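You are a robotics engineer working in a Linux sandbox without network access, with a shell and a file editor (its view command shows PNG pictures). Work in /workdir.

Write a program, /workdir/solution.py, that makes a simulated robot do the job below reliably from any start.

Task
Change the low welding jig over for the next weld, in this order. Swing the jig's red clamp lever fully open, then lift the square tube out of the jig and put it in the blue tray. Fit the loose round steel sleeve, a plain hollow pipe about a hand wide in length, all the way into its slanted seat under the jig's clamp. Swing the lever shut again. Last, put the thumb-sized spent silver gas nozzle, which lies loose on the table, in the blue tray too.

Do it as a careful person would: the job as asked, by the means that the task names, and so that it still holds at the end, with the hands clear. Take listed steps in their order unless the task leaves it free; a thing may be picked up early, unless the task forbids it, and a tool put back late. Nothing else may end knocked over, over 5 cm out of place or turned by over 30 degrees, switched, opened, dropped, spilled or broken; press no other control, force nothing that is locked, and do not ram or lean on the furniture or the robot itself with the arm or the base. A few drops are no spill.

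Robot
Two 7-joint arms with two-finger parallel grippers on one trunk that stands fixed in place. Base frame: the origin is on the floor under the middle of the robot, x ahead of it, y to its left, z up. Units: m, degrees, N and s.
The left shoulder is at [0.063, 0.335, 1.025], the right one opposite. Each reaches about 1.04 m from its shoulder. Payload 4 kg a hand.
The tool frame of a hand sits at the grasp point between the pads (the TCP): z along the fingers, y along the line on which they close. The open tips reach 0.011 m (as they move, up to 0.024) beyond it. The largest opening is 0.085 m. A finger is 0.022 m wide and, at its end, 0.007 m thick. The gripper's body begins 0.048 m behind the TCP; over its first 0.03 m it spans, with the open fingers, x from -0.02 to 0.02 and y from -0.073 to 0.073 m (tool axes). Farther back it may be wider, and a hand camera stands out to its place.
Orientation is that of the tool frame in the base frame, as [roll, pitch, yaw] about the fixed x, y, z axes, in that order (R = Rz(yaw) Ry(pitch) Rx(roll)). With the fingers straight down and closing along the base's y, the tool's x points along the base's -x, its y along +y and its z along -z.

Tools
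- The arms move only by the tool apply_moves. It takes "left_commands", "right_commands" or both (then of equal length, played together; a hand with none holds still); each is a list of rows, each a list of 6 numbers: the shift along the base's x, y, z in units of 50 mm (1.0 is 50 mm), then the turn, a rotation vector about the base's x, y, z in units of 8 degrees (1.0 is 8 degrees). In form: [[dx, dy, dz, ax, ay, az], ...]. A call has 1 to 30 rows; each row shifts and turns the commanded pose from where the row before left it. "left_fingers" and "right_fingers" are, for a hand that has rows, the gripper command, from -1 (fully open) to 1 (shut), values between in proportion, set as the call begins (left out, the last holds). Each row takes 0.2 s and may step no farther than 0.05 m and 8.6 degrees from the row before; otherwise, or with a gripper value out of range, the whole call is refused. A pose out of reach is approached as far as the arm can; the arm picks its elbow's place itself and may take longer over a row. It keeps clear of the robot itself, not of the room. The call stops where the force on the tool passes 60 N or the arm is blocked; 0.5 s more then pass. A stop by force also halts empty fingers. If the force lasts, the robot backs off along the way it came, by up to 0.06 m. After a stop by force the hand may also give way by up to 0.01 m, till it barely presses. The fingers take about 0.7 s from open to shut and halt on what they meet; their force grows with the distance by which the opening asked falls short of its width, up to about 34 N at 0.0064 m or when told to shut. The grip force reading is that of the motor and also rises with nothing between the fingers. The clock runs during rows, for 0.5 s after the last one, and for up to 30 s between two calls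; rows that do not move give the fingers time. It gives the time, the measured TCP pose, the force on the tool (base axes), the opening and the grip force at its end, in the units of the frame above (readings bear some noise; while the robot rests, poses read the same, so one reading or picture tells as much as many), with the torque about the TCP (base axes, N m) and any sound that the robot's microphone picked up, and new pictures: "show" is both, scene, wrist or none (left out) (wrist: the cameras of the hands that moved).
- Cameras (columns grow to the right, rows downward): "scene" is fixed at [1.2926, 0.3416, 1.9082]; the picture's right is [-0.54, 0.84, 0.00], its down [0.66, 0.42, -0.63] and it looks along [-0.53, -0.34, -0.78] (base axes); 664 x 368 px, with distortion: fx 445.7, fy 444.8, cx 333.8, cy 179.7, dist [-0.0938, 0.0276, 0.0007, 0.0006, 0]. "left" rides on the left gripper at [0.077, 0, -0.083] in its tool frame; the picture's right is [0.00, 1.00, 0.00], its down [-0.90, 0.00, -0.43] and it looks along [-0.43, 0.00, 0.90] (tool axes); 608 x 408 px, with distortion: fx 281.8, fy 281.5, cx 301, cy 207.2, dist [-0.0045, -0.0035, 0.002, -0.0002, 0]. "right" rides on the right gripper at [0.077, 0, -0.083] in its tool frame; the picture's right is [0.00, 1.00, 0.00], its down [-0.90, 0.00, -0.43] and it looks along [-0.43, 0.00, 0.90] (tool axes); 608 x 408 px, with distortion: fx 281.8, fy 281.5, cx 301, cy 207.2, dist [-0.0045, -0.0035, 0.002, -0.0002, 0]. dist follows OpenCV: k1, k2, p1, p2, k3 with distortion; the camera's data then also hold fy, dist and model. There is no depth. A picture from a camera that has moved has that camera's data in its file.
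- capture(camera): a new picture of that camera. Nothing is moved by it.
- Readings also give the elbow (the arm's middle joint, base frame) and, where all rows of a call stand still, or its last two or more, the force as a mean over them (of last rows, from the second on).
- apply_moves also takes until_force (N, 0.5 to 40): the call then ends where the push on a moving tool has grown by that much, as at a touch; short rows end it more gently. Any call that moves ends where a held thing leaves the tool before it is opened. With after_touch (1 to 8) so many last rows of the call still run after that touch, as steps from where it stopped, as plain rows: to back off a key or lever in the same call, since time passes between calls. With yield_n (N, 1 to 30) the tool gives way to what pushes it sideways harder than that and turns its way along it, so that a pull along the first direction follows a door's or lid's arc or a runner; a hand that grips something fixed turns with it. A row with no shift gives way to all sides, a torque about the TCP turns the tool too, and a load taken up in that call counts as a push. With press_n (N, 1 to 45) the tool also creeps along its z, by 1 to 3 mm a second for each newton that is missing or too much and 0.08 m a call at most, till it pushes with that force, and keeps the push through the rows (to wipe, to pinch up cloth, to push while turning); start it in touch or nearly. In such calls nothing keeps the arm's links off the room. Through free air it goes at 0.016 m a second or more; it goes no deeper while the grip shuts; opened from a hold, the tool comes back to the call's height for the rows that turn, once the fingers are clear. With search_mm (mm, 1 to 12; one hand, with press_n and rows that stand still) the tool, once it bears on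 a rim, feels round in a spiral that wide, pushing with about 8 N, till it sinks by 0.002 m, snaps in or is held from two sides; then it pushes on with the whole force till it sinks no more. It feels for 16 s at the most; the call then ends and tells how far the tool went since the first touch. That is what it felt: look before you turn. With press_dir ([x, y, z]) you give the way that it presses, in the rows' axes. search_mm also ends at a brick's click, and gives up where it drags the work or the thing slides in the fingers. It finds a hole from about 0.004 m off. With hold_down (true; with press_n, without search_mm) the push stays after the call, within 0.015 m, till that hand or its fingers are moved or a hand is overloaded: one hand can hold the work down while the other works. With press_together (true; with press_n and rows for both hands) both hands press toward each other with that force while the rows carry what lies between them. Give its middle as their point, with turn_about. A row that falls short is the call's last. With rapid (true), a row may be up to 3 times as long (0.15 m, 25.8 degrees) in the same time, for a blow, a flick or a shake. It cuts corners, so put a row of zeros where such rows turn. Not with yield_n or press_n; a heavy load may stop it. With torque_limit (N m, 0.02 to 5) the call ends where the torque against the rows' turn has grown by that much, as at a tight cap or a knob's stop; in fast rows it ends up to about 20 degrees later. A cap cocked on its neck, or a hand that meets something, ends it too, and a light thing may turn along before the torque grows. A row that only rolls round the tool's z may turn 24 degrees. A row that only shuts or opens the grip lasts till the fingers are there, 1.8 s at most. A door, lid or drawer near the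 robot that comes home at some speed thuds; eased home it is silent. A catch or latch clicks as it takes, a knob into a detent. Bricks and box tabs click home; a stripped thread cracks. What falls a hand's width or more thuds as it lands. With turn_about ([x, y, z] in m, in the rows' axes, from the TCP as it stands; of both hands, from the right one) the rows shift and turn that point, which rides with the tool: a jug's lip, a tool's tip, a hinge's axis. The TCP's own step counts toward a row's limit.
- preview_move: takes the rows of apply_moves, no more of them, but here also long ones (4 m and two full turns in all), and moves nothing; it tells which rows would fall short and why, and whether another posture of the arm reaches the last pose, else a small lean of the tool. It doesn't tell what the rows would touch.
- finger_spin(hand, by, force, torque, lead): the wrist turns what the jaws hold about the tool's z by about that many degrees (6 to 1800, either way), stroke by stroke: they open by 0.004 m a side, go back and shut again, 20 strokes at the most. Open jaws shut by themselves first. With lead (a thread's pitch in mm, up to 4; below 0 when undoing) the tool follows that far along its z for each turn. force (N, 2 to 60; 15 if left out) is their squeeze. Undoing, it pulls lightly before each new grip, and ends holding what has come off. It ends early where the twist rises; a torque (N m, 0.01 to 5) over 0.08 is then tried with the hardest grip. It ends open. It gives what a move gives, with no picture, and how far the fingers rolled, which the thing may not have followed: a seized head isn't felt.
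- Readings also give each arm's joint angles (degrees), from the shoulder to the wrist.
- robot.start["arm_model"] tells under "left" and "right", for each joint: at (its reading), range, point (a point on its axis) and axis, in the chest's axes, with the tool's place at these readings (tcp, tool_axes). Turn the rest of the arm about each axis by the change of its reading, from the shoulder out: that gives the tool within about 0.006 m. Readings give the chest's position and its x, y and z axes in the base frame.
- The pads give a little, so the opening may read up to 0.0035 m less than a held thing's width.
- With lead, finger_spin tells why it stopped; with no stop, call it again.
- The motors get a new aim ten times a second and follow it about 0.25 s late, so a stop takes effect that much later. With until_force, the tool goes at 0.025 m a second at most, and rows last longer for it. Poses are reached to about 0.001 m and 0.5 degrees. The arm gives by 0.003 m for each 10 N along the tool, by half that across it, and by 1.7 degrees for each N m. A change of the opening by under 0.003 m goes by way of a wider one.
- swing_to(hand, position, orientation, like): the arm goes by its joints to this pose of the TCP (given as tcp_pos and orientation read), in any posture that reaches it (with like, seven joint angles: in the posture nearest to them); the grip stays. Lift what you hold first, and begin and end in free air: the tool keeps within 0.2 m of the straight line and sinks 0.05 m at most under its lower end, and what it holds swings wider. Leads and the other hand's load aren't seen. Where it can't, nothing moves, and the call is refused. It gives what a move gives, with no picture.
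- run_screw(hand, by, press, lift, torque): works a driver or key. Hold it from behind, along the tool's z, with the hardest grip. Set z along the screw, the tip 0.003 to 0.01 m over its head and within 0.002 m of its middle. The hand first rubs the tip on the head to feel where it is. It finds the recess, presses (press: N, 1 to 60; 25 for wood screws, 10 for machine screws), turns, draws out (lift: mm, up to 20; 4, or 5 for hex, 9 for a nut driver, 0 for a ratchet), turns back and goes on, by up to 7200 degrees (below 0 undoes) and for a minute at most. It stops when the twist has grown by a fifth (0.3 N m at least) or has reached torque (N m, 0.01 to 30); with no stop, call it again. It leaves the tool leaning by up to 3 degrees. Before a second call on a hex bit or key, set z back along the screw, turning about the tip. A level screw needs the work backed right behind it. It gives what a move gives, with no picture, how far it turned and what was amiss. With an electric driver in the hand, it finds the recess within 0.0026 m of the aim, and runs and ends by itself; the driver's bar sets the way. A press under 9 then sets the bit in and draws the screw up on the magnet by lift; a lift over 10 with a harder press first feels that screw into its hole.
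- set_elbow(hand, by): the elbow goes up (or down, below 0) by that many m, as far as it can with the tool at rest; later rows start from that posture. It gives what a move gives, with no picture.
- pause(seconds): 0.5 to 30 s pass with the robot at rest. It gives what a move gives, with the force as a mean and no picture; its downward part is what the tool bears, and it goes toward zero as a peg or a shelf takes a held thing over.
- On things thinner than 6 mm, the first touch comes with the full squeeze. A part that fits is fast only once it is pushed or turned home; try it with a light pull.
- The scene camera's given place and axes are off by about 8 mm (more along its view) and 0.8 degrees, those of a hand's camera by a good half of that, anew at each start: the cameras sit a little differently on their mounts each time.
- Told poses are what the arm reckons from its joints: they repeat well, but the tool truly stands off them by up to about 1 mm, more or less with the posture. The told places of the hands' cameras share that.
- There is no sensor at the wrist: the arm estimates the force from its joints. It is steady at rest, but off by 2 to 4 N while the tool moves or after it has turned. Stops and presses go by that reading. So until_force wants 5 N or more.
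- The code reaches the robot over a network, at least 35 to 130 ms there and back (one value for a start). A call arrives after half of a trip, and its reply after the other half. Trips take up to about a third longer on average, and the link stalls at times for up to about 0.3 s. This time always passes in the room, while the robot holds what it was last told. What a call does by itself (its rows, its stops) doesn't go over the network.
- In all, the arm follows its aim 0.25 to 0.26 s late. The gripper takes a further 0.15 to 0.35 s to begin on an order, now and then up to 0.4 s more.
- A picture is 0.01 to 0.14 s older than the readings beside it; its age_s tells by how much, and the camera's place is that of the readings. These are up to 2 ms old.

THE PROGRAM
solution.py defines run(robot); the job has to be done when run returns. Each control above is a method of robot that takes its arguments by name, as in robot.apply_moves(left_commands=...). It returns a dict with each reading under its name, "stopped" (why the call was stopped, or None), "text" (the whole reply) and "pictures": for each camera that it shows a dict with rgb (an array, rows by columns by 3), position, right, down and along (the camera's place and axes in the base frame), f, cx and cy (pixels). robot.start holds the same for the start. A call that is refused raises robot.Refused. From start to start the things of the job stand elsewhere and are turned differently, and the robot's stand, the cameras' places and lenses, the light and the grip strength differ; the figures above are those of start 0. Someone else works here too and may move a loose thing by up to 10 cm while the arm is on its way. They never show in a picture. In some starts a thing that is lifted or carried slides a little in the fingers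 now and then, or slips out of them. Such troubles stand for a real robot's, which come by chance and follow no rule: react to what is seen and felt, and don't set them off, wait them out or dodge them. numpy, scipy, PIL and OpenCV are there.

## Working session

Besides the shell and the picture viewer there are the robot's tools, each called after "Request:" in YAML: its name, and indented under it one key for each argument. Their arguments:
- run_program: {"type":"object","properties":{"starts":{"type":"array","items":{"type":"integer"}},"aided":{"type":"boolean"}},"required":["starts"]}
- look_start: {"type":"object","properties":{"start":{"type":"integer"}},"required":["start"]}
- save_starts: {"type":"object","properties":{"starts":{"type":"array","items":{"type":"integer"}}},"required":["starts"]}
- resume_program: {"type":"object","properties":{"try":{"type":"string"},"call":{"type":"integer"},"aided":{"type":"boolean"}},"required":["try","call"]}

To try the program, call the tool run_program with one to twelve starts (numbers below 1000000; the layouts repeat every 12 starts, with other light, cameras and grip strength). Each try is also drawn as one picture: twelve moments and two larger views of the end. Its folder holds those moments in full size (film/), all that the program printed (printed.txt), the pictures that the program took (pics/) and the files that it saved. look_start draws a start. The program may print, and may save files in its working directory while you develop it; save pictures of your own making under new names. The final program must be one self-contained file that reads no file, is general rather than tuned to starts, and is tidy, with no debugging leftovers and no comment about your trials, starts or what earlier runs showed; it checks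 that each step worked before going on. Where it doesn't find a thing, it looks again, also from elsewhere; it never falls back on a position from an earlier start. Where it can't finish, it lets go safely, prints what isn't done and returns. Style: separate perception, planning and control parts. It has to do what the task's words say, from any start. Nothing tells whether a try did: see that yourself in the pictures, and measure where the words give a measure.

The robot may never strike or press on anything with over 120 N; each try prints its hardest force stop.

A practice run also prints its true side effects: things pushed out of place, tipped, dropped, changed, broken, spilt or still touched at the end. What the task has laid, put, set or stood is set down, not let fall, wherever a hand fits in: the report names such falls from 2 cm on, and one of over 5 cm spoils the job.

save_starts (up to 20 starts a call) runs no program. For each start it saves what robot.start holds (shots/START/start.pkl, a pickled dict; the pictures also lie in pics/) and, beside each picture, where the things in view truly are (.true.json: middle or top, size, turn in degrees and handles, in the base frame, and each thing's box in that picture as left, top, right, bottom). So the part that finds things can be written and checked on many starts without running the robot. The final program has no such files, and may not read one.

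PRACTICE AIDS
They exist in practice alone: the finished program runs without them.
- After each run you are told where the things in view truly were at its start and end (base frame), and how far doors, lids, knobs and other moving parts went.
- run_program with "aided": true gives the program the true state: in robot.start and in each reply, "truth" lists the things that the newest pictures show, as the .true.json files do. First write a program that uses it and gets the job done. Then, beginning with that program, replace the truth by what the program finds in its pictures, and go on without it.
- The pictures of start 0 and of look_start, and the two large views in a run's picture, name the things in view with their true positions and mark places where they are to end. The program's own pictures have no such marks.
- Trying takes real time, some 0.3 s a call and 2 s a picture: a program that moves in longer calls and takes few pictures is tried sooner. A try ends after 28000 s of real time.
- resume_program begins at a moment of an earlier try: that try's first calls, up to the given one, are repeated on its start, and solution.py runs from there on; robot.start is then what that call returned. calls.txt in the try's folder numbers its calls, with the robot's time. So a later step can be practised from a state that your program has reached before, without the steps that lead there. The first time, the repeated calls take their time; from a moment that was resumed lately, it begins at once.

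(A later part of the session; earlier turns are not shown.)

```bash
cd /workdir && cat src/d_planning.py src/e_control.py
```

```text
# ======================================================================================
# Planning
# ======================================================================================

class Arm:
    """Kinematics of one arm, for many postures (rows of seven angles in radians) at once."""

    def __init__(self, start, name):
        model = start["arm_model"][name]
        chest = pose(start["chest position"], np.transpose(start["chest axes"]))
        self.given = np.radians(model["at"])
        self.low, self.high = np.radians(model["range"]).T
        self.points = apply(chest, model["point"])
        self.axes = unit(np.array(model["axis"]) @ chest[:3, :3].T)
        tool_axes = np.array(model["tool_axes"])
        self.tool = chest @ frame(model["tcp"], tool_axes[2], tool_axes[0])
        self.shoulder = self.points[1]
        self.cross = np.cross(np.eye(3), self.axes[:, None])

    def chain(self, q):
        """The joints' places and axes, and the tool's pose."""
        R, p = np.tile(np.eye(3), (len(q), 1, 1)), np.zeros((len(q), 3))
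        points, axes = [], []
        for point, axis, K, angle in zip(self.points, self.axes, self.cross, (q - self.given).T):
            points.append(R @ point + p)
            axes.append(R @ axis)
            angle = angle[:, None, None]
            R = R @ (np.eye(3) + np.sin(angle) * K + (1 - np.cos(angle)) * (K @ K))
            p = points[-1] - R @ point
        T = np.tile(np.eye(4), (len(q), 1, 1))
        T[:, :3, :3], T[:, :3, 3] = R, p
        return np.stack(points, 1), np.stack(axes, 1), T @ self.tool

    def tool_at(self, q):
        return self.chain(q[None])[2][0]

    def solve(self, q, goals, rounds, damping=1e-5):
        """Bring the tool to the goals by the least joint motion; also tells which got there."""
        for _ in range(rounds):
            points, axes, T = self.chain(q)
            J = np.concatenate([np.cross(axes, T[:, None, :3, 3] - points), axes], 2)
            error = np.concatenate(difference(T, goals), 1)[..., None]
            step = (J @ np.linalg.solve(J.transpose(0, 2, 1) @ J + damping * np.eye(6), error))[..., 0]
            q = q + step / np.maximum(1, np.abs(step).max(1, keepdims=True) / 0.5)
        shift, spin = difference(self.chain(q)[2], goals)
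        return q, (norm(shift) < 0.001) & (norm(spin) < 0.005)

    def slack(self, q):
        """How far each joint is from the end of its range, in degrees."""
        return np.degrees(np.minimum(q - self.low, self.high - q))

    def may_reach(self, goals):
        wrist = norm(backed(goals, 0.31)[..., :3, 3] - self.shoulder)
        return (wrist > 0.25) & (wrist < 0.732)

    def postures(self, goals, now, tries):
        """Many postures that reach the goals: the goal's index for each, and the postures."""
        index = np.repeat(np.arange(len(goals)), tries)
        q = np.radians(np.random.default_rng(0).uniform(
            (-60, -10, -70, 40, -170, -90, -170), (60, 80, 70, 130, 170, 90, 170), (len(index), 7)))
        toward = backed(goals, 0.31)[index, :3, 3] - self.shoulder
        q[:, 0] += np.arctan2(toward[:, 1], toward[:, 0]) * self.axes[0, 2]
        q[::tries] = now
        q, _ = self.solve(q, goals[index], 14, damping=2e-3)
        q, reached = self.solve(q, goals[index], 4)
        q = (q + np.pi) % (2 * np.pi) - np.pi
        keep = reached & (self.slack(q).min(1) > MIN_SLACK)
        return index[keep], q[keep]

    def link_balls(self, points):
        """Balls round the upper arm and the forearm."""
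        shoulder, elbow, wrist = points[:, 1, None], points[:, 3, None], points[:, 5, None]
        upper, fore = np.linspace(0.3, 1, 6)[:, None], np.linspace(0.2, 1, 6)[:, None]
        centres = np.concatenate([shoulder + upper * (elbow - shoulder), elbow + fore * (wrist - elbow)], 1)
        return centres, np.array([0.05] * 5 + [0.068] + [0.05] * 5 + [0.056])

    def column(self):
        return rod(self.shoulder - 0.28 * Z, self.shoulder, 0.06)

    def blocks(self, q):
        """This arm as an obstacle to the other one."""
        points, _, T = (a[0] for a in self.chain(q[None]))
        return [self.column(), rod(points[1], points[3], 0.075), rod(points[3], points[5], 0.07),
                rod(points[5], T[:3, 3], 0.08), rod(*apply(T, [(0.07, 0, -0.09), (0.06, 0, -0.15)]), 0.06)]


MIN_SLACK = 6.0                                     # degrees that every joint keeps in hand
LEAST_GAPS = np.array([0.012, 0.005, 0.0005, 0.004])  # for links, hand, fingers and load
GOOD_GAPS = np.array([0.05, 0.025, 0.008, 0.025])


def gap_to(blocks, centres, radii):
    """The least gap between the blocks and each set of balls."""
    flat = centres.reshape(-1, 3).astype(np.float32)
    low, high = flat.min(0) - 0.13, flat.max(0) + 0.13
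    least = np.ones(len(flat), np.float32)
    for b in blocks:
        extent = np.abs(b.at[:3, :3]) @ b.half + b.radius
        if np.any(b.at[:3, 3] + extent < low) or np.any(b.at[:3, 3] - extent > high):
            continue
        out = np.abs((flat - np.float32(b.at[:3, 3])) @ np.float32(b.at[:3, :3])) - np.float32(b.half)
        np.maximum(out, 0, out=out)
        np.minimum(least, np.sqrt(np.einsum("ij,ij->i", out, out)) - b.radius, out=least)
    return (least.reshape(centres.shape[:-1]) - radii).min(-1)


def hand_gaps(T, blocks, opening):
    """Gaps of the hand's body and of the fingers at these tool poses."""
    return [gap_to(blocks, apply(T, balls[:, :3]), balls[:, 3]) for balls in (HAND_BALLS, finger_balls(opening))]


def gaps(arm, q, blocks, opening, load=None):
    """Gaps of links, hand, fingers and load. load is a Shape and its poses in the tool's frame."""
    points, _, T = arm.chain(q)
    links, radii = arm.link_balls(points)
    near_hand = blocks + [arm.column()]
    hand, fingers = hand_gaps(T, near_hand, opening)
    folded = norm(apply(T, HAND_BALLS[::2, :3])[:, :, None] - links[:, None, :5]).min((1, 2)) - 0.11
    carried = np.ones(len(q))
    if load is not None:
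        balls = load[0].balls()
        carried = gap_to(near_hand, apply(T @ load[1], balls[:, :3]), balls[:, 3])
    return np.stack([gap_to(blocks, links, radii), np.minimum(hand, folded), fingers, carried], 1)


def strain(arm, q, gap):
    """What speaks against postures with these gaps; infinite where they won't do at all."""
    slack = arm.slack(q)
    cost = (np.clip(1 - slack / 25, 0, 1) ** 2).sum(1) * 2 + (np.clip(1 - gap / GOOD_GAPS, 0, 1) ** 2).sum(1) * 1.5
    return np.where((slack.min(1) > MIN_SLACK) & (gap > LEAST_GAPS).all(1), cost, np.inf)


@dataclass
class Leg:
    """A straight move of the tool to a goal, with the things to keep clear of on the way."""
    goal: np.ndarray
    opening: float
    blocks: list
    load: tuple = None


@dataclass
class Option:
    """One way to do something: legs, of which the first only names where the tool begins."""
    legs: list
    cost: float = 0.0
    note: object = None


def rehearse(arm, q, options):
    """The cost of following each option's legs from its posture. All have like legs."""
    cost = np.array([o.cost for o in options], float)
    q = q.copy()
    at = np.array([o.legs[0].goal for o in options])
    for k, leg in enumerate(options[0].legs[1:], 1):
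        goals = np.array([o.legs[k].goal for o in options])
        held = np.array([o.legs[k].load[1] for o in options]) if leg.load else None
        shift, spin = difference(at, goals)
        steps = int(max(norm(shift).max() / 0.02, norm(spin).max() / 0.07)) + 1
        worst = np.zeros(len(q))
        for s in np.arange(1, steps + 1) / steps:
            on = np.isfinite(cost + worst)
            if not on.any():
                return cost + worst
            new, reached = arm.solve(q[on], stepped(at[on], s * shift[on], s * spin[on]), 2)
            jump = np.abs(new - q[on]).max(1)
            gap = gaps(arm, new, leg.blocks, leg.opening, leg.load and (leg.load[0], held[on]))
            worst[on] = np.maximum(worst[on], np.where(reached & (jump < 0.3), strain(arm, new, gap), np.inf))
            cost[on] += 0.15 * jump + 4 * np.maximum(jump - 0.13, 0)
            q[on] = new
        cost += worst / np.sqrt(len(options[0].legs) - 1)
        at = goals
    return cost


def rank(arm, now, options, tries=16, keep=500):
    """The options that the arm can follow, best first, as (cost, option, starting posture)."""
    options = [o for o in options if arm.may_reach(np.array([leg.goal for leg in o.legs])).all()]
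    for k in range(len(options[0].legs) if options else 0):
        if options:
            leg = options[0].legs[k]
            hand, fingers = hand_gaps(np.array([o.legs[k].goal for o in options]), leg.blocks, leg.opening)
            options = [o for o, ok in zip(options, (hand > LEAST_GAPS[1]) & (fingers > LEAST_GAPS[2])) if ok]
    options = sorted(options, key=lambda o: o.cost)[:160]
    if not options:
        return []
    index, q = arm.postures(np.array([o.legs[0].goal for o in options]), now, max(tries, 160 // len(options)))
    if not len(q):
        return []
    first = options[0].legs[0]
    load = first.load and (first.load[0], np.array([options[i].legs[0].load[1] for i in index]))
    cost = strain(arm, q, gaps(arm, q, first.blocks, first.opening, load))
    cost += 0.2 * np.abs(q - now).max(1) + 0.15 * np.abs(q[:, 2]) + 0.1 * np.abs(q[:, 4]) + 2 * (q[:, 1] < -0.7)
    best = [k for k in np.argsort(cost + [options[i].cost for i in index])[:keep] if np.isfinite(cost[k])]
    if not best:
        return []
    chosen, q = [options[i] for i in index[best]], q[best]
    cost = cost[best] + rehearse(arm, q, chosen)
    return [(cost[k], chosen[k], q[k]) for k in np.argsort(cost) if np.isfinite(cost[k])]


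def joint_way(arm, start, goal, leg):
    """Postures to swing through from start to goal, clear of the leg's blocks; None if there are none."""
    def gap(q):
        return gaps(arm, q, leg.blocks, leg.opening, leg.load)

    wanted = np.minimum([0.03, 0.025, 0.025, 0.02], gap(np.array([start, goal])).min(0) - 0.003)

    def free(a, b):
        a, b = np.broadcast_arrays(np.atleast_2d(a), np.atleast_2d(b))
        ok = np.ones(len(a), bool)
        steps = int(np.abs(b - a)[:, :6].max() / 0.035 + np.abs(b - a)[:, 6].max() / 0.2) + 2
        shares = np.linspace(0, 1, steps + 1)
        for some in np.array_split(np.random.default_rng(0).permutation(shares), 1 if len(a) == 1 else 8):
            if ok.any() and len(some):
                q = a[ok, None] + some[:, None] * (b - a)[ok, None]
                ok[ok] = (gap(q.reshape(-1, 7)) > wanted).reshape(len(q), -1).all(1)
        return ok

    if free(start, goal)[0]:
        return [goal]
    rng = np.random.default_rng(0)
    from_start, to_goal = np.empty((0, 7)), np.empty((0, 7))
    for spread in (0.2, 0.4, 0.7, 1.0):
        via = start + rng.uniform(0, 1, (150, 1)) * (goal - start) + rng.normal(0, spread, (150, 7))
        via = via[(arm.slack(via).min(1) > MIN_SLACK) & (gap(via) > wanted + 0.02).all(1)]
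        if not len(via):
            continue
        ahead, behind = free(start, via), free(via, goal)
        if (ahead & behind).any():
            via = via[ahead & behind]
            return [via[np.argmin(norm(via - start) + norm(via - goal))], goal]
        from_start, to_goal = np.r_[from_start, via[ahead]], np.r_[to_goal, via[behind]]
    pairs = sorted(product(from_start, to_goal), key=lambda p: norm(np.diff([start, *p, goal], axis=0)).sum())[:300]
    if pairs:
        ok = free(*np.swapaxes(pairs, 0, 1))
        if ok.any():
            return [*pairs[np.argmax(ok)], goal]
    return None


# ---- tool poses for each kind of work

def view_pose(target, azimuth, elevation, distance, roll=0):
    """The tool's pose from which its camera looks at the target, heading and dipping as given."""
    along = heading(azimuth) * np.cos(np.radians(elevation)) - Z * np.sin(np.radians(elevation))
    return frame(target - distance * along, along, heading(azimuth - 90)) @ turn(Z, roll) @ inverse(CAMERA)


def grip_pose(along, lean, spin, depth=0.0):
    """A grip in a thing's frame, at a point on its axis.

    The fingers close across the axis. With no lean they point square at it, else they lean
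    toward the thing's -z end; the camera is toward its +z end. spin turns the grip about the axis.
    """
    return pose(along * Z) @ turn(Z, spin) @ turn(Y, lean) @ frame(depth * X, X, Z)


def view_options(target, wish, blocks, opening):
    """Ways to look at the target from about the (azimuth, elevation, distance, roll) wished for."""
    azimuth, elevation, distance, roll = wish
    options = []
    for swing, dip, back in product((0, -15, 15, -35, 35, -60, 60), (0, -12, 12, -25, 25), (0, 0.06, 0.14)):
        T = view_pose(target, azimuth + swing, elevation + dip, distance + back, roll)
        sight = target + np.linspace(0.35, 1, 20)[:, None] * ((T @ CAMERA)[:3, 3] - target)
        if gap_to(blocks, sight[None], 0.0)[0] > 0.02:
            options.append(Option([Leg(T, opening, blocks)], abs(swing) / 25 + abs(dip) / 20 + back * 10))
    return options


LEVER_OPENING, LEVER_GRIP = 0.05, 0.019
LEVER_OVERTRAVEL = 1.0


def lever_options(jig, start, end, blocks):
    """Ways to take the handle from the front and swing it from one angle to the other."""
    angles = np.linspace(start, end + np.copysign(LEVER_OVERTRAVEL, end - LEVER_SWING / 2), 9)
    before, after = ([handle_block(jig, a), clamp_arm_block(jig, a)] for a in (start, end))
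    options = []
    for lean, camera_below, side in product((0, -15, 15, 30), (0, 180), (0, 180)):
        grip = grip_pose(0.066, lean, side, -0.004) @ turn(Z, camera_below)
        arc = [lever_pose(jig, a) @ grip for a in angles]
        legs = [Leg(backed(arc[0], 0.08), LEVER_OPENING, blocks + before), Leg(arc[0], LEVER_OPENING, blocks + before)]
        legs += [Leg(T, LEVER_GRIP, blocks) for T in arc[1:]]
        legs += [Leg(backed(arc[-1], 0.08), LEVER_OPENING, blocks + after)]
        options.append(Option(legs, abs(lean) / 30 + camera_below / 180))
    return options


def tube_grips():
    """Grips (pose, cost) on the tube's point of balance, with the finger tips short of its far side."""
    for lean, spin, flip in product((0, -20, 20), (0, 90, 180, 270), (0, 180)):
        grip = grip_pose(0, lean, spin, -0.007 - abs(lean) / 8000)
        yield pose(TUBE_BALANCE * Z) @ turn(X, flip) @ grip, abs(lean) / 20


def round_grips(at, along, leans, depth):
    """Grips (pose, cost) on a round thing that stands or lies at this pose."""
    upright = abs(at[2, 2]) > 0.5
    for flip in (0, 180):
        end = at @ turn(X, flip)
        if upright and end[2, 2] < 0:
            continue
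        from_above = np.degrees(np.arctan2(-end[2, 1], -end[2, 0]))
        spins = [(s, 0) for s in range(0, 360, 15)] if upright else [
            (from_above + s, abs(s) / 10) for s in (0, -10, 10, -20, 20, -30, 30)]
        for (spin, cost), (lean, lean_cost) in product(spins, leans):
            grip = turn(X, flip) @ grip_pose(along, lean, spin)
            if not upright:
                grip = backed(grip, depth(at @ grip))
            yield grip, cost + lean_cost


def off_table(table, opening):
    """A function that tells how far to draw a grip back so that the finger tips stay off the table."""
    def depth(T):
        balls = finger_balls(opening)
        lowest = (apply(T, balls[:, :3])[:, 2] - balls[:, 3]).min()
        return max(0.0, (table + 0.0015 - lowest) / max(-T[2, 2], 0.3))
    return depth


def pick_legs(shape, at, grip, opening, blocks, lift):
    """Come up to the thing, close on it and lift it."""
    T, with_thing = at @ grip, blocks + [shape.block(at)]
    return [Leg(backed(T, APPROACH), opening, with_thing), Leg(T, opening, with_thing),
            Leg(moved(T, lift * Z), shape.width, blocks)]


APPROACH = 0.09


def tray_legs(shape, place, held, height, blocks):
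    """Carry the thing over the tray, lower it to its place and leave."""
    T, load = place @ inverse(held), (shape, held)
    return [Leg(moved(T, height * Z), shape.width, blocks, load), Leg(moved(T, 0.012 * Z), shape.width, blocks),
            Leg(moved(backed(T, 0.03), 0.07 * Z), shape.width + 0.02, blocks)]


def seat_legs(seat, held, front, blocks):
    """Carry the sleeve to the front of the jig and over its seat, set it in and leave."""
    T = seat @ pose(SLEEVE_LENGTH / 2 * Z) @ inverse(held)
    over, load = moved(T, 0.055 * seat[:3, 2]), (SLEEVE, held)
    return [Leg(moved(over, front), SLEEVE.width, blocks, load), Leg(over, SLEEVE.width, blocks, load),
            Leg(T, SLEEVE.width, blocks), Leg(backed(T, 0.08), SEAT_OPENING, blocks)]


SEAT_OPENING = 0.052


# ======================================================================================
# Control
# ======================================================================================

class Dropped(Trouble):
    """What the hand held has left it."""


class Refusal(Trouble):
    """The robot would not take an order."""


class Rig:
    """The robot and its latest readings."""

    def __init__(self, robot):
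        self.robot, self.readings = robot, robot.start

    def call(self, control, **arguments):
        try:
            reply = getattr(self.robot, control)(**arguments)
        except self.robot.Refused as refusal:
            raise Refusal(f"{control} was refused: {refusal}") from None
        if "left_tcp_pos" in reply:
            self.readings = reply
        return reply

    def picture(self, camera):
        return self.call("capture", camera=camera)["pictures"][camera]


class Hand:
    """Moves one arm and its gripper."""

    def __init__(self, rig, name):
        self.rig, self.name = rig, name
        self.arm = Arm(rig.robot.start, name)
        self.opening = FULL_OPENING
        self.holding = None

    def reading(self, what):
        return np.array(self.rig.readings[f"{self.name}_{what}"], float)

    @property
    def pose(self):
        axes = Rotation.from_euler("xyz", self.reading("orientation"), degrees=True).as_matrix()
        return pose(self.reading("tcp_pos"), axes)

    @property
    def posture(self):
        return np.radians(self.reading("joint angles"))

    @property
    def width(self):
        return float(self.reading("gripper_width"))

    def _call(self, control, **arguments):
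        stopped = self.rig.call(control, **arguments)["stopped"]
        if self.holding and self.width < 0.6 * self.holding.width:
            lost, self.holding = self.holding, None
            raise Dropped(f"the {lost.name} left the fingers")
        return stopped

    def _play(self, rows, **settings):
        for k in range(0, len(rows), 30):
            stopped = self._call("apply_moves", **{f"{self.name}_commands": rows[k:k + 30]}, **settings)
            if stopped:
                return stopped
        return None

    def _rows(self, goals, step, degrees):
        rows, at = [], self.pose
        for goal in goals:
            shift, spin = difference(at, goal)
            count = int(max(norm(shift) / step, np.degrees(norm(spin)) / degrees)) + 1
            rows += [(np.r_[shift / 0.05, np.degrees(spin) / 8] / count).tolist()] * count
            at = goal
        return rows

    def move(self, *goals, step=0.02, degrees=4.0):
        """Go through the goals in straight lines."""
        stopped = self._play(self._rows(goals, step, degrees))
        if stopped:
            raise Trouble(f"the {self.name} hand was {stopped}")

    def settle(self, goal):
        """Take out what is left of the error after a move."""
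        for _ in range(3):
            shift, spin = difference(self.pose, goal)
            if norm(shift) < 0.0005 and norm(spin) < 0.005:
                break
            self.move(goal, step=0.003)

    def feel(self, goal, force=6.0, step=0.002):
        """Go toward the goal till the tool touches something; tells whether it did."""
        return bool(self._play(self._rows([goal], step, 2.0), until_force=force))

    def swing(self, postures, piece=60.0):
        """Go by the joints through these postures, in pieces short enough to keep to the way planned."""
        for goal in postures:
            start = self.posture
            pieces = int(np.abs(goal - start)[:6].max() / np.radians(piece)) + 1
            for share in np.arange(1, pieces + 1) / pieces:
                q = start + share * (goal - start)
                T = self.arm.tool_at(q)
                try:
                    stopped = self._call(
                        "swing_to", hand=self.name, position=T[:3, 3].tolist(), like=np.degrees(q).tolist(),
                        orientation=roll_pitch_yaw(T))
                except Refusal:
                    print('TROUBLE refused', piece, np.round(np.degrees(self.posture)), np.round(np.degrees(q)))
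                    if piece < 20:
                        raise
                    self.swing([q], piece / 4)
                    continue
                if stopped:
                    raise Trouble(f"the {self.name} arm was {stopped}")

    def fingers(self, opening):
        """Set the fingers; 0 grips as hard as they can."""
        if opening > 0:
            self.holding = None
        self._play([[0.0] * 6] * 2, **{f"{self.name}_fingers": float(np.clip(1 - 2 * opening / FULL_OPENING, -1, 1))})
        self.opening = self.width
```

```bash
cd /workdir && cat src/f_job.py
```

```text
# ======================================================================================
# The job
# ======================================================================================

import builtins
def print(*a):
    with open('log.txt','a') as f: builtins.print(*a,file=f)
    if str(a[0]).startswith('TROUBLE'): builtins.print(*a)


class Job:
    def __init__(self, robot):
        self.rig = Rig(robot)
        self.left, self.right = Hand(self.rig, "left"), Hand(self.rig, "right")
        self.jig = self.tray = None
        self.lever = 0.0
        self.at = {}
        self.shots=[dict(tag='start',camera=c,pic=p,truth=robot.start['truth'],tool=None if c=='scene' else getattr(self,c).pose,width=0.085) for c,p in robot.start['pictures'].items()]
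        self.truth = {t['name']: t for t in robot.start['truth']}

    def log(self, hand, tag):
        r=self.rig.readings;n=hand.name
        print(tag,n[0],'t',r['t'],r[n+'_tcp_pos'],r[n+'_orientation'],'F',r[n+'_contact_force'],'T',r[n+'_torque'],'w',r[n+'_gripper_width'],'q',np.round(r[n+'_joint angles']).astype(int).tolist(),(r['stopped'] or '')[:90],[l[:100] for l in r['text'].split('\n') if not l.startswith(('left','right','chest','t:','stopped'))] or '')

    def picture(self, name, tag):
        r = self.rig.call('capture', camera=name)
        for t in r['truth']:
            old=self.truth.get(t['name'])
            if old and t['name'] in ('round sleeve','spent gas nozzle','square tube','tube tray') and norm(np.subtract(old['centre'],t['centre']))>0.003: print('   truth',t['name'],t['centre'],t['yaw'],t['tilt'])
            self.truth[t['name']] = t
        hand = getattr(self, name, None)
        self.shots.append(dict(tag=tag, camera=name, pic=r['pictures'][name], truth=r['truth'], tool=hand and hand.pose, width=hand and hand.width))

    def true_pose(self, shape):
        t = self.truth[{TUBE:'square tube',SLEEVE:'round sleeve',NOZZLE:'spent gas nozzle'}[shape]]
        if shape is TUBE: return frame(t['centre'], -heading(t['yaw']), Z)
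        if t['tilt']<30: return pose(t['centre'])
        return frame(t['centre'], heading(t['yaw']+90), Z)

    def other(self, hand):
        return self.right if hand is self.left else self.left

    def blocks(self, hand, without=()):
        other = self.other(hand)
        blocks = trunk_blocks() + other.arm.blocks(other.posture)
        if self.jig is None:
            return blocks + [block(np.eye(4), 0.48, 2, -2, 2, 0, 1.4), block(np.eye(4), 0, 2, -2, 2, 0, 0.95)]
        blocks += jig_blocks(self.jig) + bench_blocks(self.jig)
        if "lever" not in without:
            blocks += [handle_block(self.jig, self.lever), clamp_arm_block(self.jig, self.lever)]
        if self.tray is not None:
            blocks += tray_blocks(self.tray)
        return blocks + [shape.block(at) for shape, at in self.at.items() if shape not in without]

    def begin(self, hand, options):
        """Take the hand to the beginning of the best of the options, and return that option."""
        ranked = rank(hand.arm, hand.posture, options)
        for cost, option, q in ranked[:6]:
            first = option.legs[0]
            way = joint_way(hand.arm, hand.posture, q, Leg(first.goal, max(first.opening, hand.opening), first.blocks, first.load))
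            if way:
                print('plan', len(options), len(ranked), round(cost,2), round(option.cost,2), len(way), np.round(np.degrees(q)))
                if not hand.holding and abs(hand.opening - first.opening) > 0.003:
                    hand.fingers(first.opening)
                hand.swing(way)
                self.log(hand,'begun')
                return option
        raise Trouble(f"the {hand.name} hand found no clear way")

    def look(self, hand, target, wish, tag):
        self.begin(hand, view_options(target, wish, self.blocks(hand), FULL_OPENING))
        self.picture(hand.name, tag)

    def park(self, hand):
        side = 1 if hand is self.left else -1
        blocks = self.blocks(hand)
        options = [Option([Leg(view_pose(np.array([x, y * side, z]), -side * a, e, 0), FULL_OPENING, blocks)], abs(y-0.42)*5+abs(e-60)/20+abs(a-35)/20+abs(z-1.32)*5)
                   for x, y, z, a, e in product((0.28, 0.33), (0.36,0.42,0.5), (1.25, 1.32), (20,35,50), (60, 70, 80))]
        self.begin(hand, options)

    def survey(self):
        for hand in (self.left, self.right):
            hand.move(moved(hand.pose, [min(0, 0.33 - hand.pose[0, 3]), 0, 0]))
        for hand in (self.right, self.left):
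            self.park(hand)
        for c in ('left','right','scene'): self.picture(c,'lookout')
        self.jig = pose(np.array(self.truth['jig clamp lever']['pivot']) - LEVER_PIVOT)
        t = self.truth['tube tray']
        self.tray = pose(np.array(t['centre']) - 0.015 * Z) @ turn(Z, t['yaw'])
        self.at = {TUBE: self.jig @ TUBE_IN_JIG, SLEEVE: self.true_pose(SLEEVE)}
        middle = apply(self.jig, (0, 0.12, 0.1))
        for wish in ((0, 70, 0.36, 0), (-10, 30, 0.33, 0), (-60, 45, 0.33, 0), (-15, 55, 0.36, 90)):
            self.look(self.left, middle, wish, 'jig')
        self.park(self.left)
        for wish in ((10, 70, 0.36, 0), (5, 30, 0.33, 0)):
            self.look(self.right, middle, wish, 'jig')

    def swing_lever(self, end):
        hand = self.right
        legs = self.begin(hand, lever_options(self.jig, self.lever, end, self.blocks(hand, ["lever"]))).legs
        self.picture(hand.name,'lever before')
        hand.move(legs[1].goal); hand.settle(legs[1].goal)
        hand.fingers(0); self.log(hand,'grip')
        hand.move(*[leg.goal for leg in legs[2:-1]]); self.log(hand,'swung')
        self.lever = end
        hand.fingers(LEVER_OPENING); self.log(hand,'open')
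        hand.move(legs[-1].goal)
        self.picture(hand.name,'lever after')
        self.park(hand)

    def pick(self, hand, shape, legs):
        self.picture(hand.name,'before '+shape.name)
        if norm(self.true_pose(shape)[:3,3]-self.at[shape][:3,3])>0.003: raise Trouble('moved')
        hand.move(legs[1].goal); hand.settle(legs[1].goal); self.log(hand,'at')
        self.picture(hand.name,'at '+shape.name)
        if norm(self.true_pose(shape)[:3,3]-self.at[shape][:3,3])>0.003:
            hand.move(legs[0].goal)
            raise Trouble('moved late')
        hand.fingers(0); self.log(hand,'grip')
        hand.holding = shape
        del self.at[shape]
        hand.move(legs[2].goal, step=0.008); self.log(hand,'lifted')
        self.picture(hand.name,'lifted '+shape.name)

    def to_tray(self, hand, shape, options):
        option = self.begin(hand, options); legs = option.legs
        self.pick(hand, shape, legs)
        hand.move(*[leg.goal for leg in legs[3:-2]]); self.log(hand,'carried')
        self.picture(hand.name,'carried '+shape.name)
        hand.move(legs[-2].goal, step=0.012)
        hand.feel(moved(legs[-2].goal, -0.02 * Z), 5); self.log(hand,'down'); print(hand.pose[:3,3]-legs[-2].goal[:3,3]+0.012*Z)
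        hand.fingers(shape.width + 0.02)
        hand.move(legs[-1].goal)
        self.at[shape] = option.note
        self.picture(hand.name,'placed '+shape.name)

    def remove_tube(self):
        hand, at = self.left, self.at[TUBE]
        self.look(hand, self.tray[:3,3]*[1,0,1], (-30, 80, 0.5, 0), 'side')
        blocks = self.blocks(hand, [TUBE])
        options = []
        for (grip, cost), aside, flip, back in product(tube_grips(), (-0.05, 0.05), (0, 180), (0.0, 0.1)):
            held = inverse(grip)
            legs = pick_legs(TUBE, at, grip, 0.066, blocks, 0.045)
            legs.append(Leg(moved(legs[-1].goal, -back * self.jig[:3, 0]), TUBE.width, blocks, (TUBE, held)))
            place = self.tray @ frame((0, aside, TRAY_FLOOR + TUBE_SIDE / 2), heading(flip), Z)
            place = min((place @ turn(Z, s) for s in (0, 90, 180, 270)), key=lambda P: (P @ grip)[2, 2])
            if place[:3,2]@at[:3,2]>0:
                options.append(Option(legs + tray_legs(TUBE, place, held, 0.08, blocks), cost, place))
        self.to_tray(hand, TUBE, options)
        self.look(hand, self.tray[:3,3], (-20, 80, 0.42, 0), 'tray')

    def fit_sleeve(self):
        hand = self.left
        seat = self.jig @ SEAT
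        self.look(hand, seat[:3,3], (-35, 45, 0.22, 0), 'seat')
        for wish in ((-50, 75, 0.33, 0), (-70, 45, 0.3, 0)):
            self.look(hand, self.true_pose(SLEEVE)[:3,3], wish, 'sleeve')
        at = self.at[SLEEVE] = self.true_pose(SLEEVE)
        blocks = self.blocks(hand, [SLEEVE])
        options = []
        for (grip, cost), spin, back in product(round_grips(at, 0.026, ((30, 0), (45, 0.5), (15, 0.7), (0, 1.5)), off_table(self.jig[2, 3], 0.04)), (0, -15, 15), (0, 0.07)):
            held = inverse(grip)
            legs = pick_legs(SLEEVE, at, grip, 0.07, blocks, 0.05)
            legs.append(Leg(moved(legs[-1].goal, -back * unit(legs[-1].goal[:3, 2] * [1, 1, 0])), SLEEVE.width, blocks, (SLEEVE, held)))
            if held[0, 2] < 0:
                held = held @ turn(X, 180)
            held = frame(held[:3, 3], held[:3, 2], Z)
            options.append(Option(legs + seat_legs(seat @ turn(Z, spin), held, -0.12 * self.jig[:3, 0], blocks), cost + abs(spin) / 30 + back))
        legs = self.begin(hand, options).legs
        self.pick(hand, SLEEVE, legs)
        hand.move(legs[3].goal, legs[4].goal); self.log(hand,'front')
        self.picture(hand.name, 'front')
        up = -seat[:3, 1] * 0.004; a = seat[:3, 2]
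        hand.move(moved(legs[5].goal, up)); self.log(hand,'over')
        self.picture(hand.name, 'over')
        T = legs[6].goal
        rel=lambda: print('   rel',np.round((hand.pose[:3,3]-T[:3,3])@seat[:3,:3]*1000,1), 'F',np.round(hand.reading('contact_force')@seat[:3,:3],1),'T',np.round(hand.reading('torque')@seat[:3,:3],2))
        hand.move(moved(T, up + 0.016 * a), step=0.01); hand.settle(moved(T, up + 0.016 * a)); rel()
        print(hand.feel(moved(T, up - 0.006 * a))); self.log(hand,'floor'); rel()
        self.picture(hand.name, 'floor')
        print(hand.feel(moved(hand.pose, 0.0007*a+seat[:3,1]*0.01), step=0.001)); self.log(hand,'ledge'); rel()
        self.picture(hand.name, 'ledge')
        hand.fingers(SEAT_OPENING); rel()
        self.picture(hand.name, 'released')
        hand.move(backed(hand.pose, 0.08), step=0.01)
        self.at[SLEEVE] = seat @ pose(0.05 * Z)
        self.picture(hand.name, 'seated')
        self.look(hand, seat[:3,3]+0.04*a, (-10, 25, 0.24, 0), 'seated side')
        self.park(hand)

    def remove_nozzle(self):
        hand = self.left
        for wish in ((-10, 80, 0.33, 0), (-40, 55, 0.3, 0)):
            self.look(hand, self.true_pose(NOZZLE)[:3,3], wish, 'nozzle')
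        at = self.at[NOZZLE] = self.true_pose(NOZZLE)
        blocks = self.blocks(hand, [NOZZLE])
        aside = -np.sign(apply(inverse(self.tray), self.at[TUBE][:3, 3])[1]) * 0.045
        options = []
        for (grip, cost), along, swing in product(round_grips(at, 0, ((0, 0), (-15, 0.1), (-30, 0.4), (15, 0.3), (30, 0.7), (-40, 1.0)), off_table(self.jig[2, 3], 0.02)), (0, -0.07, 0.07), (0, -45, 45)):
            held = inverse(grip)
            place = pose(apply(self.tray, (along, aside, TRAY_FLOOR + NOZZLE_RADIUS))) @ turn(Z, swing) @ pose(axes=at[:3, :3])
            options.append(Option(pick_legs(NOZZLE, at, grip, 0.045, blocks, 0.06) + tray_legs(NOZZLE, place, held, 0.06, blocks), cost + abs(along) * 3 + abs(swing) / 150, place))
        self.to_tray(hand, NOZZLE, options)
        self.look(hand, self.tray[:3,3], (-20, 80, 0.42, 0), 'tray')


def run(robot):
    job = Job(robot)
    try: run2(job)
    finally:
        import pickle
        pickle.dump(job.shots, open('shots.pkl','wb'))

def run2(job):
    for step in (job.survey, lambda: job.swing_lever(LEVER_SWING), job.remove_tube, job.fit_sleeve, lambda: job.swing_lever(0), job.remove_nozzle):
        for attempt in range(3):
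            try:
                step()
                break
            except Trouble as trouble:
                print('TROUBLE', trouble)
                for h in (job.left, job.right): job.log(h,'trouble')
                for c in ('left','scene'): job.picture(c,'trouble')
                if job.left.holding: return
                job.left.move(moved(job.left.pose,0.06*Z))
                job.left.fingers(0.085)
                if step==job.remove_tube: job.at[TUBE]=job.true_pose(TUBE)
                if step==job.fit_sleeve: job.at[SLEEVE]=job.true_pose(SLEEVE)
        else: return
```

```bash
cd /workdir && cat sim.py pdev.py fake.py shots.py; echo ------; cat t1.py t5.py t7.py; ls runs; ls runs/006_start6; head -c 1500 runs/006_start6/printed.txt
```

```text
import pickle,json,glob,sys,time
import numpy as np
np.set_printoptions(precision=4,suppress=True,linewidth=170)
def src(*parts):
    g={'__name__':'__main__'}
    for f in sorted(glob.glob('/workdir/src/[a-z]_*.py')):
        if f.split('/')[-1][0] in parts: exec(compile(open(f).read(),f,'exec'),g)
    return g
def start(s): return pickle.load(open(f'/workdir/shots/{s}/start.pkl','rb'))
def truth(s):
    T={}
    for c in ['scene','left','right']:
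        for t in json.load(open(f'/workdir/shots/{s}/pics/000_{c}.true.json'))['things']: T.setdefault(t['name'],t)
    return T
import pickle,glob,cv2
from sim import *
from mont import mont
g=src('a','b','c'); globals().update({k:v for k,v in g.items() if not k.startswith('__')})
RUNS=sorted(glob.glob('runs/00[56]*'))
def shots(run): return pickle.load(open(run+'/shots.pkl','rb'))
def view(s,mounts): return View(s['pic'],s['camera'],mounts,s['width'] if s['camera']!='scene' else None)
def tagged(S,tag,mounts,cam=None): return [view(s,mounts) for s in S if s['tag']==tag and cam in(None,s['camera'])]
def tr(s,name):
    for t in s['truth']:
        if t['name']==name: return t
def true_jig(S): return pose(np.array(next(tr(s,'jig clamp lever') for s in S if tr(s,'jig clamp lever'))['pivot'])-LEVER_PIVOT)
def yaw(T): return np.degrees(np.arctan2(T[1,0],T[0,0]))
def draw(v,items,s=2,crop=None):
    im=cv2.resize((255*v.rgb**0.7*np.where(v.usable,1,0.5)[...,None]+np.where(v.usable,0,40)[...,None]*np.array([1,0,1])).astype('uint8'),None,fx=s,fy=s,interpolation=cv2.INTER_CUBIC)
    for k,(model,at) in enumerate(items):
        _,u,t=v.trace(model,inverse(v.at)@at)
        for a,b in zip(u,t):
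            if np.abs(a).max()<2000: cv2.line(im,tuple((((a-1.2*b)+.5)*s*16-8).astype(int)),tuple((((a+1.2*b)+.5)*s*16-8).astype(int)),(0,255,0) if k==0 else (255,60,60),1,cv2.LINE_AA,4)
    if crop:
        c=(v.project(items[0][1][:3,3])*s).astype(int); im=np.pad(im,((crop,crop),(crop,crop),(0,0))); c=np.clip(c,0,[im.shape[1]-2*crop,im.shape[0]-2*crop]); im=im[c[1]:c[1]+2*crop,c[0]:c[0]+2*crop]
    return im
# kinematic stand-in for the robot: checks that plans exist
from sim import *
from scipy.spatial.transform import Rotation
import pickle as pk
g=src(*'abdef')
class Fake:
    class Refused(Exception): pass
    def __init__(s,n):
        s.start=start(n); s.start['truth']=list(truth(n).values()); s.r=dict(s.start); s.r['text']=''
        s.arm={h:g['Arm'](s.start,h) for h in('left','right')}
    def set(s,h,q):
        T=s.arm[h].tool_at(q); s.r=dict(s.r)
        s.r[h+'_joint angles']=np.degrees(q).tolist(); s.r[h+'_tcp_pos']=np.round(T[:3,3],4).tolist(); s.r[h+'_orientation']=np.round(Rotation.from_matrix(T[:3,:3]).as_euler('xyz',degrees=True),2).tolist()
        return s.r
    def swing_to(s,hand,position,orientation,like): return s.set(hand,np.radians(like))
    def capture(s,camera): return dict(truth=s.start['truth'],pictures={camera:None})
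    def apply_moves(s,**k):
        for h in('left','right'):
            if h+'_commands' in k:
                q=np.radians(s.r[h+'_joint angles'])[None]; T=s.arm[h].tool_at(q[0])
                for r in k[h+'_commands']:
                    T=g['stepped'](T,np.array(r[:3])*0.05,np.radians(r[3:])*8); q,ok=s.arm[h].solve(q,T[None],3)
                    if not ok[0] or s.arm[h].slack(q).min()<0: print('FAKE: fell short')
                s.set(h,q[0])
                if h+'_fingers' in k: s.r[h+'_gripper_width']=max(0.03,(1-k[h+'_fingers'])/2*0.085)
        return s.r
g['Job'].log=lambda *a:None
import builtins
for n in map(int,sys.argv[1:]):
    t=time.time(); print('=====',n); g['run'](Fake(n)); print('time',time.time()-t)
import pickle,sys,cv2,numpy as np
from mont import mont
def show(run,sel=None,cols=5,scale=0.55,out='viz/m.png'):
    S=pickle.load(open(f'{run}/shots.pkl','rb')); ims=[]
    for i,s in enumerate(S):
        if sel and not any(s['tag'].startswith(k) or k==str(i) for k in sel): continue
        im=s['pic']['rgb'].copy(); cv2.putText(im,f"{i} {s['tag']}",(4,24),0,0.8,(255,255,0),2); ims.append(im)
    mont(ims,out,cols,scale)
if __name__=='__main__': show(sys.argv[1],sys.argv[4:],int(sys.argv[2]),float(sys.argv[3]))
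------
from pdev import *
CAL={}
for run in RUNS:
    S=shots(run); m={}; J=true_jig(S); t=time.time()
    m.update({c:rough_mount(tagged(S,'lookout',m,c)[0]) for c in('left','right')}); m0=dict(m)
    V=tagged(S,'lookout',m)
    j=find_jig(V); t1=time.time()
    if j is None: print(run,'NOT FOUND',handle_places(V)); continue
    sc=support(V[:1],LOADED_JIG_OUTLINE,j)[0]
    W=tagged(S,'jig',m); j2,mm=survey_jig(W,j); m.update(mm); t2=time.time()
    CAL[run]=(j2,mm)
    wrong=max(support(W,LOADED_JIG_OUTLINE,j2,cube_grid(0.03,0,0.01)[[0,3,6,21,27,42,45,48]]))
    la=[[lever_angle(v,j2) for v in tagged(S,t,m)] for t in('lever before','lever after','seated side')]
    print(run[5:],np.round((j-J)[:3,3]*1000),round(yaw(j)),round(sc,2),'|',np.round((j2-J)[:3,3]*1000,1),round(yaw(j2),2),np.round([support(W,LOADED_JIG_OUTLINE,j2)[0],wrong],2),*[(np.round(mm[c][:3,3]*1000).astype(int),np.round((mm[c]-m0[c])[:3,3]*1000,1)) for c in mm],[[a and round(float(a),1) for a in l] for l in la],np.round([t1-t,t2-t1]))
pickle.dump(CAL,open('cal.pkl','wb'))
from pdev import *
CAL=pickle.load(open('cal.pkl','rb'))
what=sys.argv[1]
def report(F,c):
    good=[(s,a) for s,a in F if norm(a[:2,3]-c[:2])<0.012]; bad=[(s,a) for s,a in F if norm(a[:2,3]-c[:2])>=0.03]
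    return (f"{good[0][0]:.2f} {np.round((good[0][1][:2,3]-c[:2])*1000,1)}" if good else 'MISS')+(f" / {bad[0][0]:.2f} {np.round(bad[0][1][:2,3]-j[:2,3],2)}" if bad else '')
for run in RUNS:
    S=shots(run); j,m=CAL[run]; t=time.time(); out=[]
    if what=='sleeve':
        c=np.array(next(tr(s,'round sleeve') for s in S if tr(s,'round sleeve'))['centre'])
        for V in (tagged(S,'lookout',m)[:2],tagged(S,'side',m),tagged(S,'sleeve',m),tagged(S,'before sleeve',m)):
            out.append(report(find_resting(V,SLEEVE,True,apply(j,(-0.3,0.1,0)),(0.3,0.5)),c))
    else:
        c=np.array(next(tr(s,'spent gas nozzle') for s in S if tr(s,'spent gas nozzle'))['centre'])
        N=tagged(S,'nozzle',m)
        if not N: continue
        for V in (N[:1],N[1:],N,tagged(S,'before gas nozzle',m)):
            out.append(report(find_nozzle(V,apply(j,(-0.1,0.2,0)),(0.17,0.2)),c)); F=find_nozzle(V,c*[1,1,0]+j[2,3]*Z,(.01,.01)); out[-1]+=" y%d"%((np.degrees(np.arctan2(F[0][1][1,2],F[0][1][0,2]))+19+90)%180-90) if F else ""
    print(run[5:],' | '.join(out),round(time.time()-t))
from pdev import *
CAL=pickle.load(open('cal.pkl','rb')); ims=[]
grip=pose(0.026*Z)@turn(Y,30)@frame(0*X,X,Z); exp=inverse(grip)
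for run in RUNS:
    S=shots(run); j,m=CAL[run]; t=time.time(); out=[]
    H={};VV={}
    for tag in('lifted sleeve','front','over','floor','ledge'):
        v=VV[tag]=tagged(S,tag,m)[0]; h=sleeve_in_hand(v,exp); d=DBG[-1]; k=d.argmax(); sc=d.max(); s2=d[abs(np.arange(len(d))-k)>5].max(); H[tag]=h
        foot=apply(inverse(exp)@h,-0.05*Z)*1000+[0,0,50]
        out.append(f"{sc:.2f}/{s2:.2f} {np.round(foot,1)}")
    tool=lambda k:VV[k].told@inverse(CAMERA)
    W=[VV[k].without(apply(tool(k)@H[k],np.r_[ring(.0185,-.05),ring(.0185,.05)])) for k in('front','over')]
    j2=refine(W,JIG_OUTLINE,j,(0.001,0.001,0.001,0,0,0),(3,2,2))
    f=lambda J,k:np.round(apply(inverse(J@SEAT)@tool(k)@H[k],-0.05*Z)*1000,1)
    print(run[5:],*out[:3],out[4][:4],'| dj',np.round((j2-j)[:3,3]*1000,1),'floor',f(j,'floor'),'ledge',f(j,'ledge'),f(j2,'ledge'))
    if len(ims)<8: ims.append(draw(VV['over'].of_hand(),[(SleeveOutline(0.002),H['over'])],2)[380:816,400:820])
mont(ims,'viz/m.png',4)
002_start1
003_start4
004_start0
005_start1
005_start2
005_start3
005_start5
005_start6
005_start7
006_start10
006_start11
006_start12
006_start13
006_start14
006_start15
006_start16
006_start6
006_start8
006_start9
calls.txt
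film
film.png
log.txt
pics
printed.txt
shots.pkl
solution.py
TROUBLE refused 60.0 [-51. -11.  15. 110. 128. -93. -76.] [-23.   5.   6. 114.  73. -91. -62.]
TROUBLE refused 60.0 [-24.   6.   5. 114.  73. -91. -63.] [  5.  22.  -3. 117.  17. -88. -49.]
```

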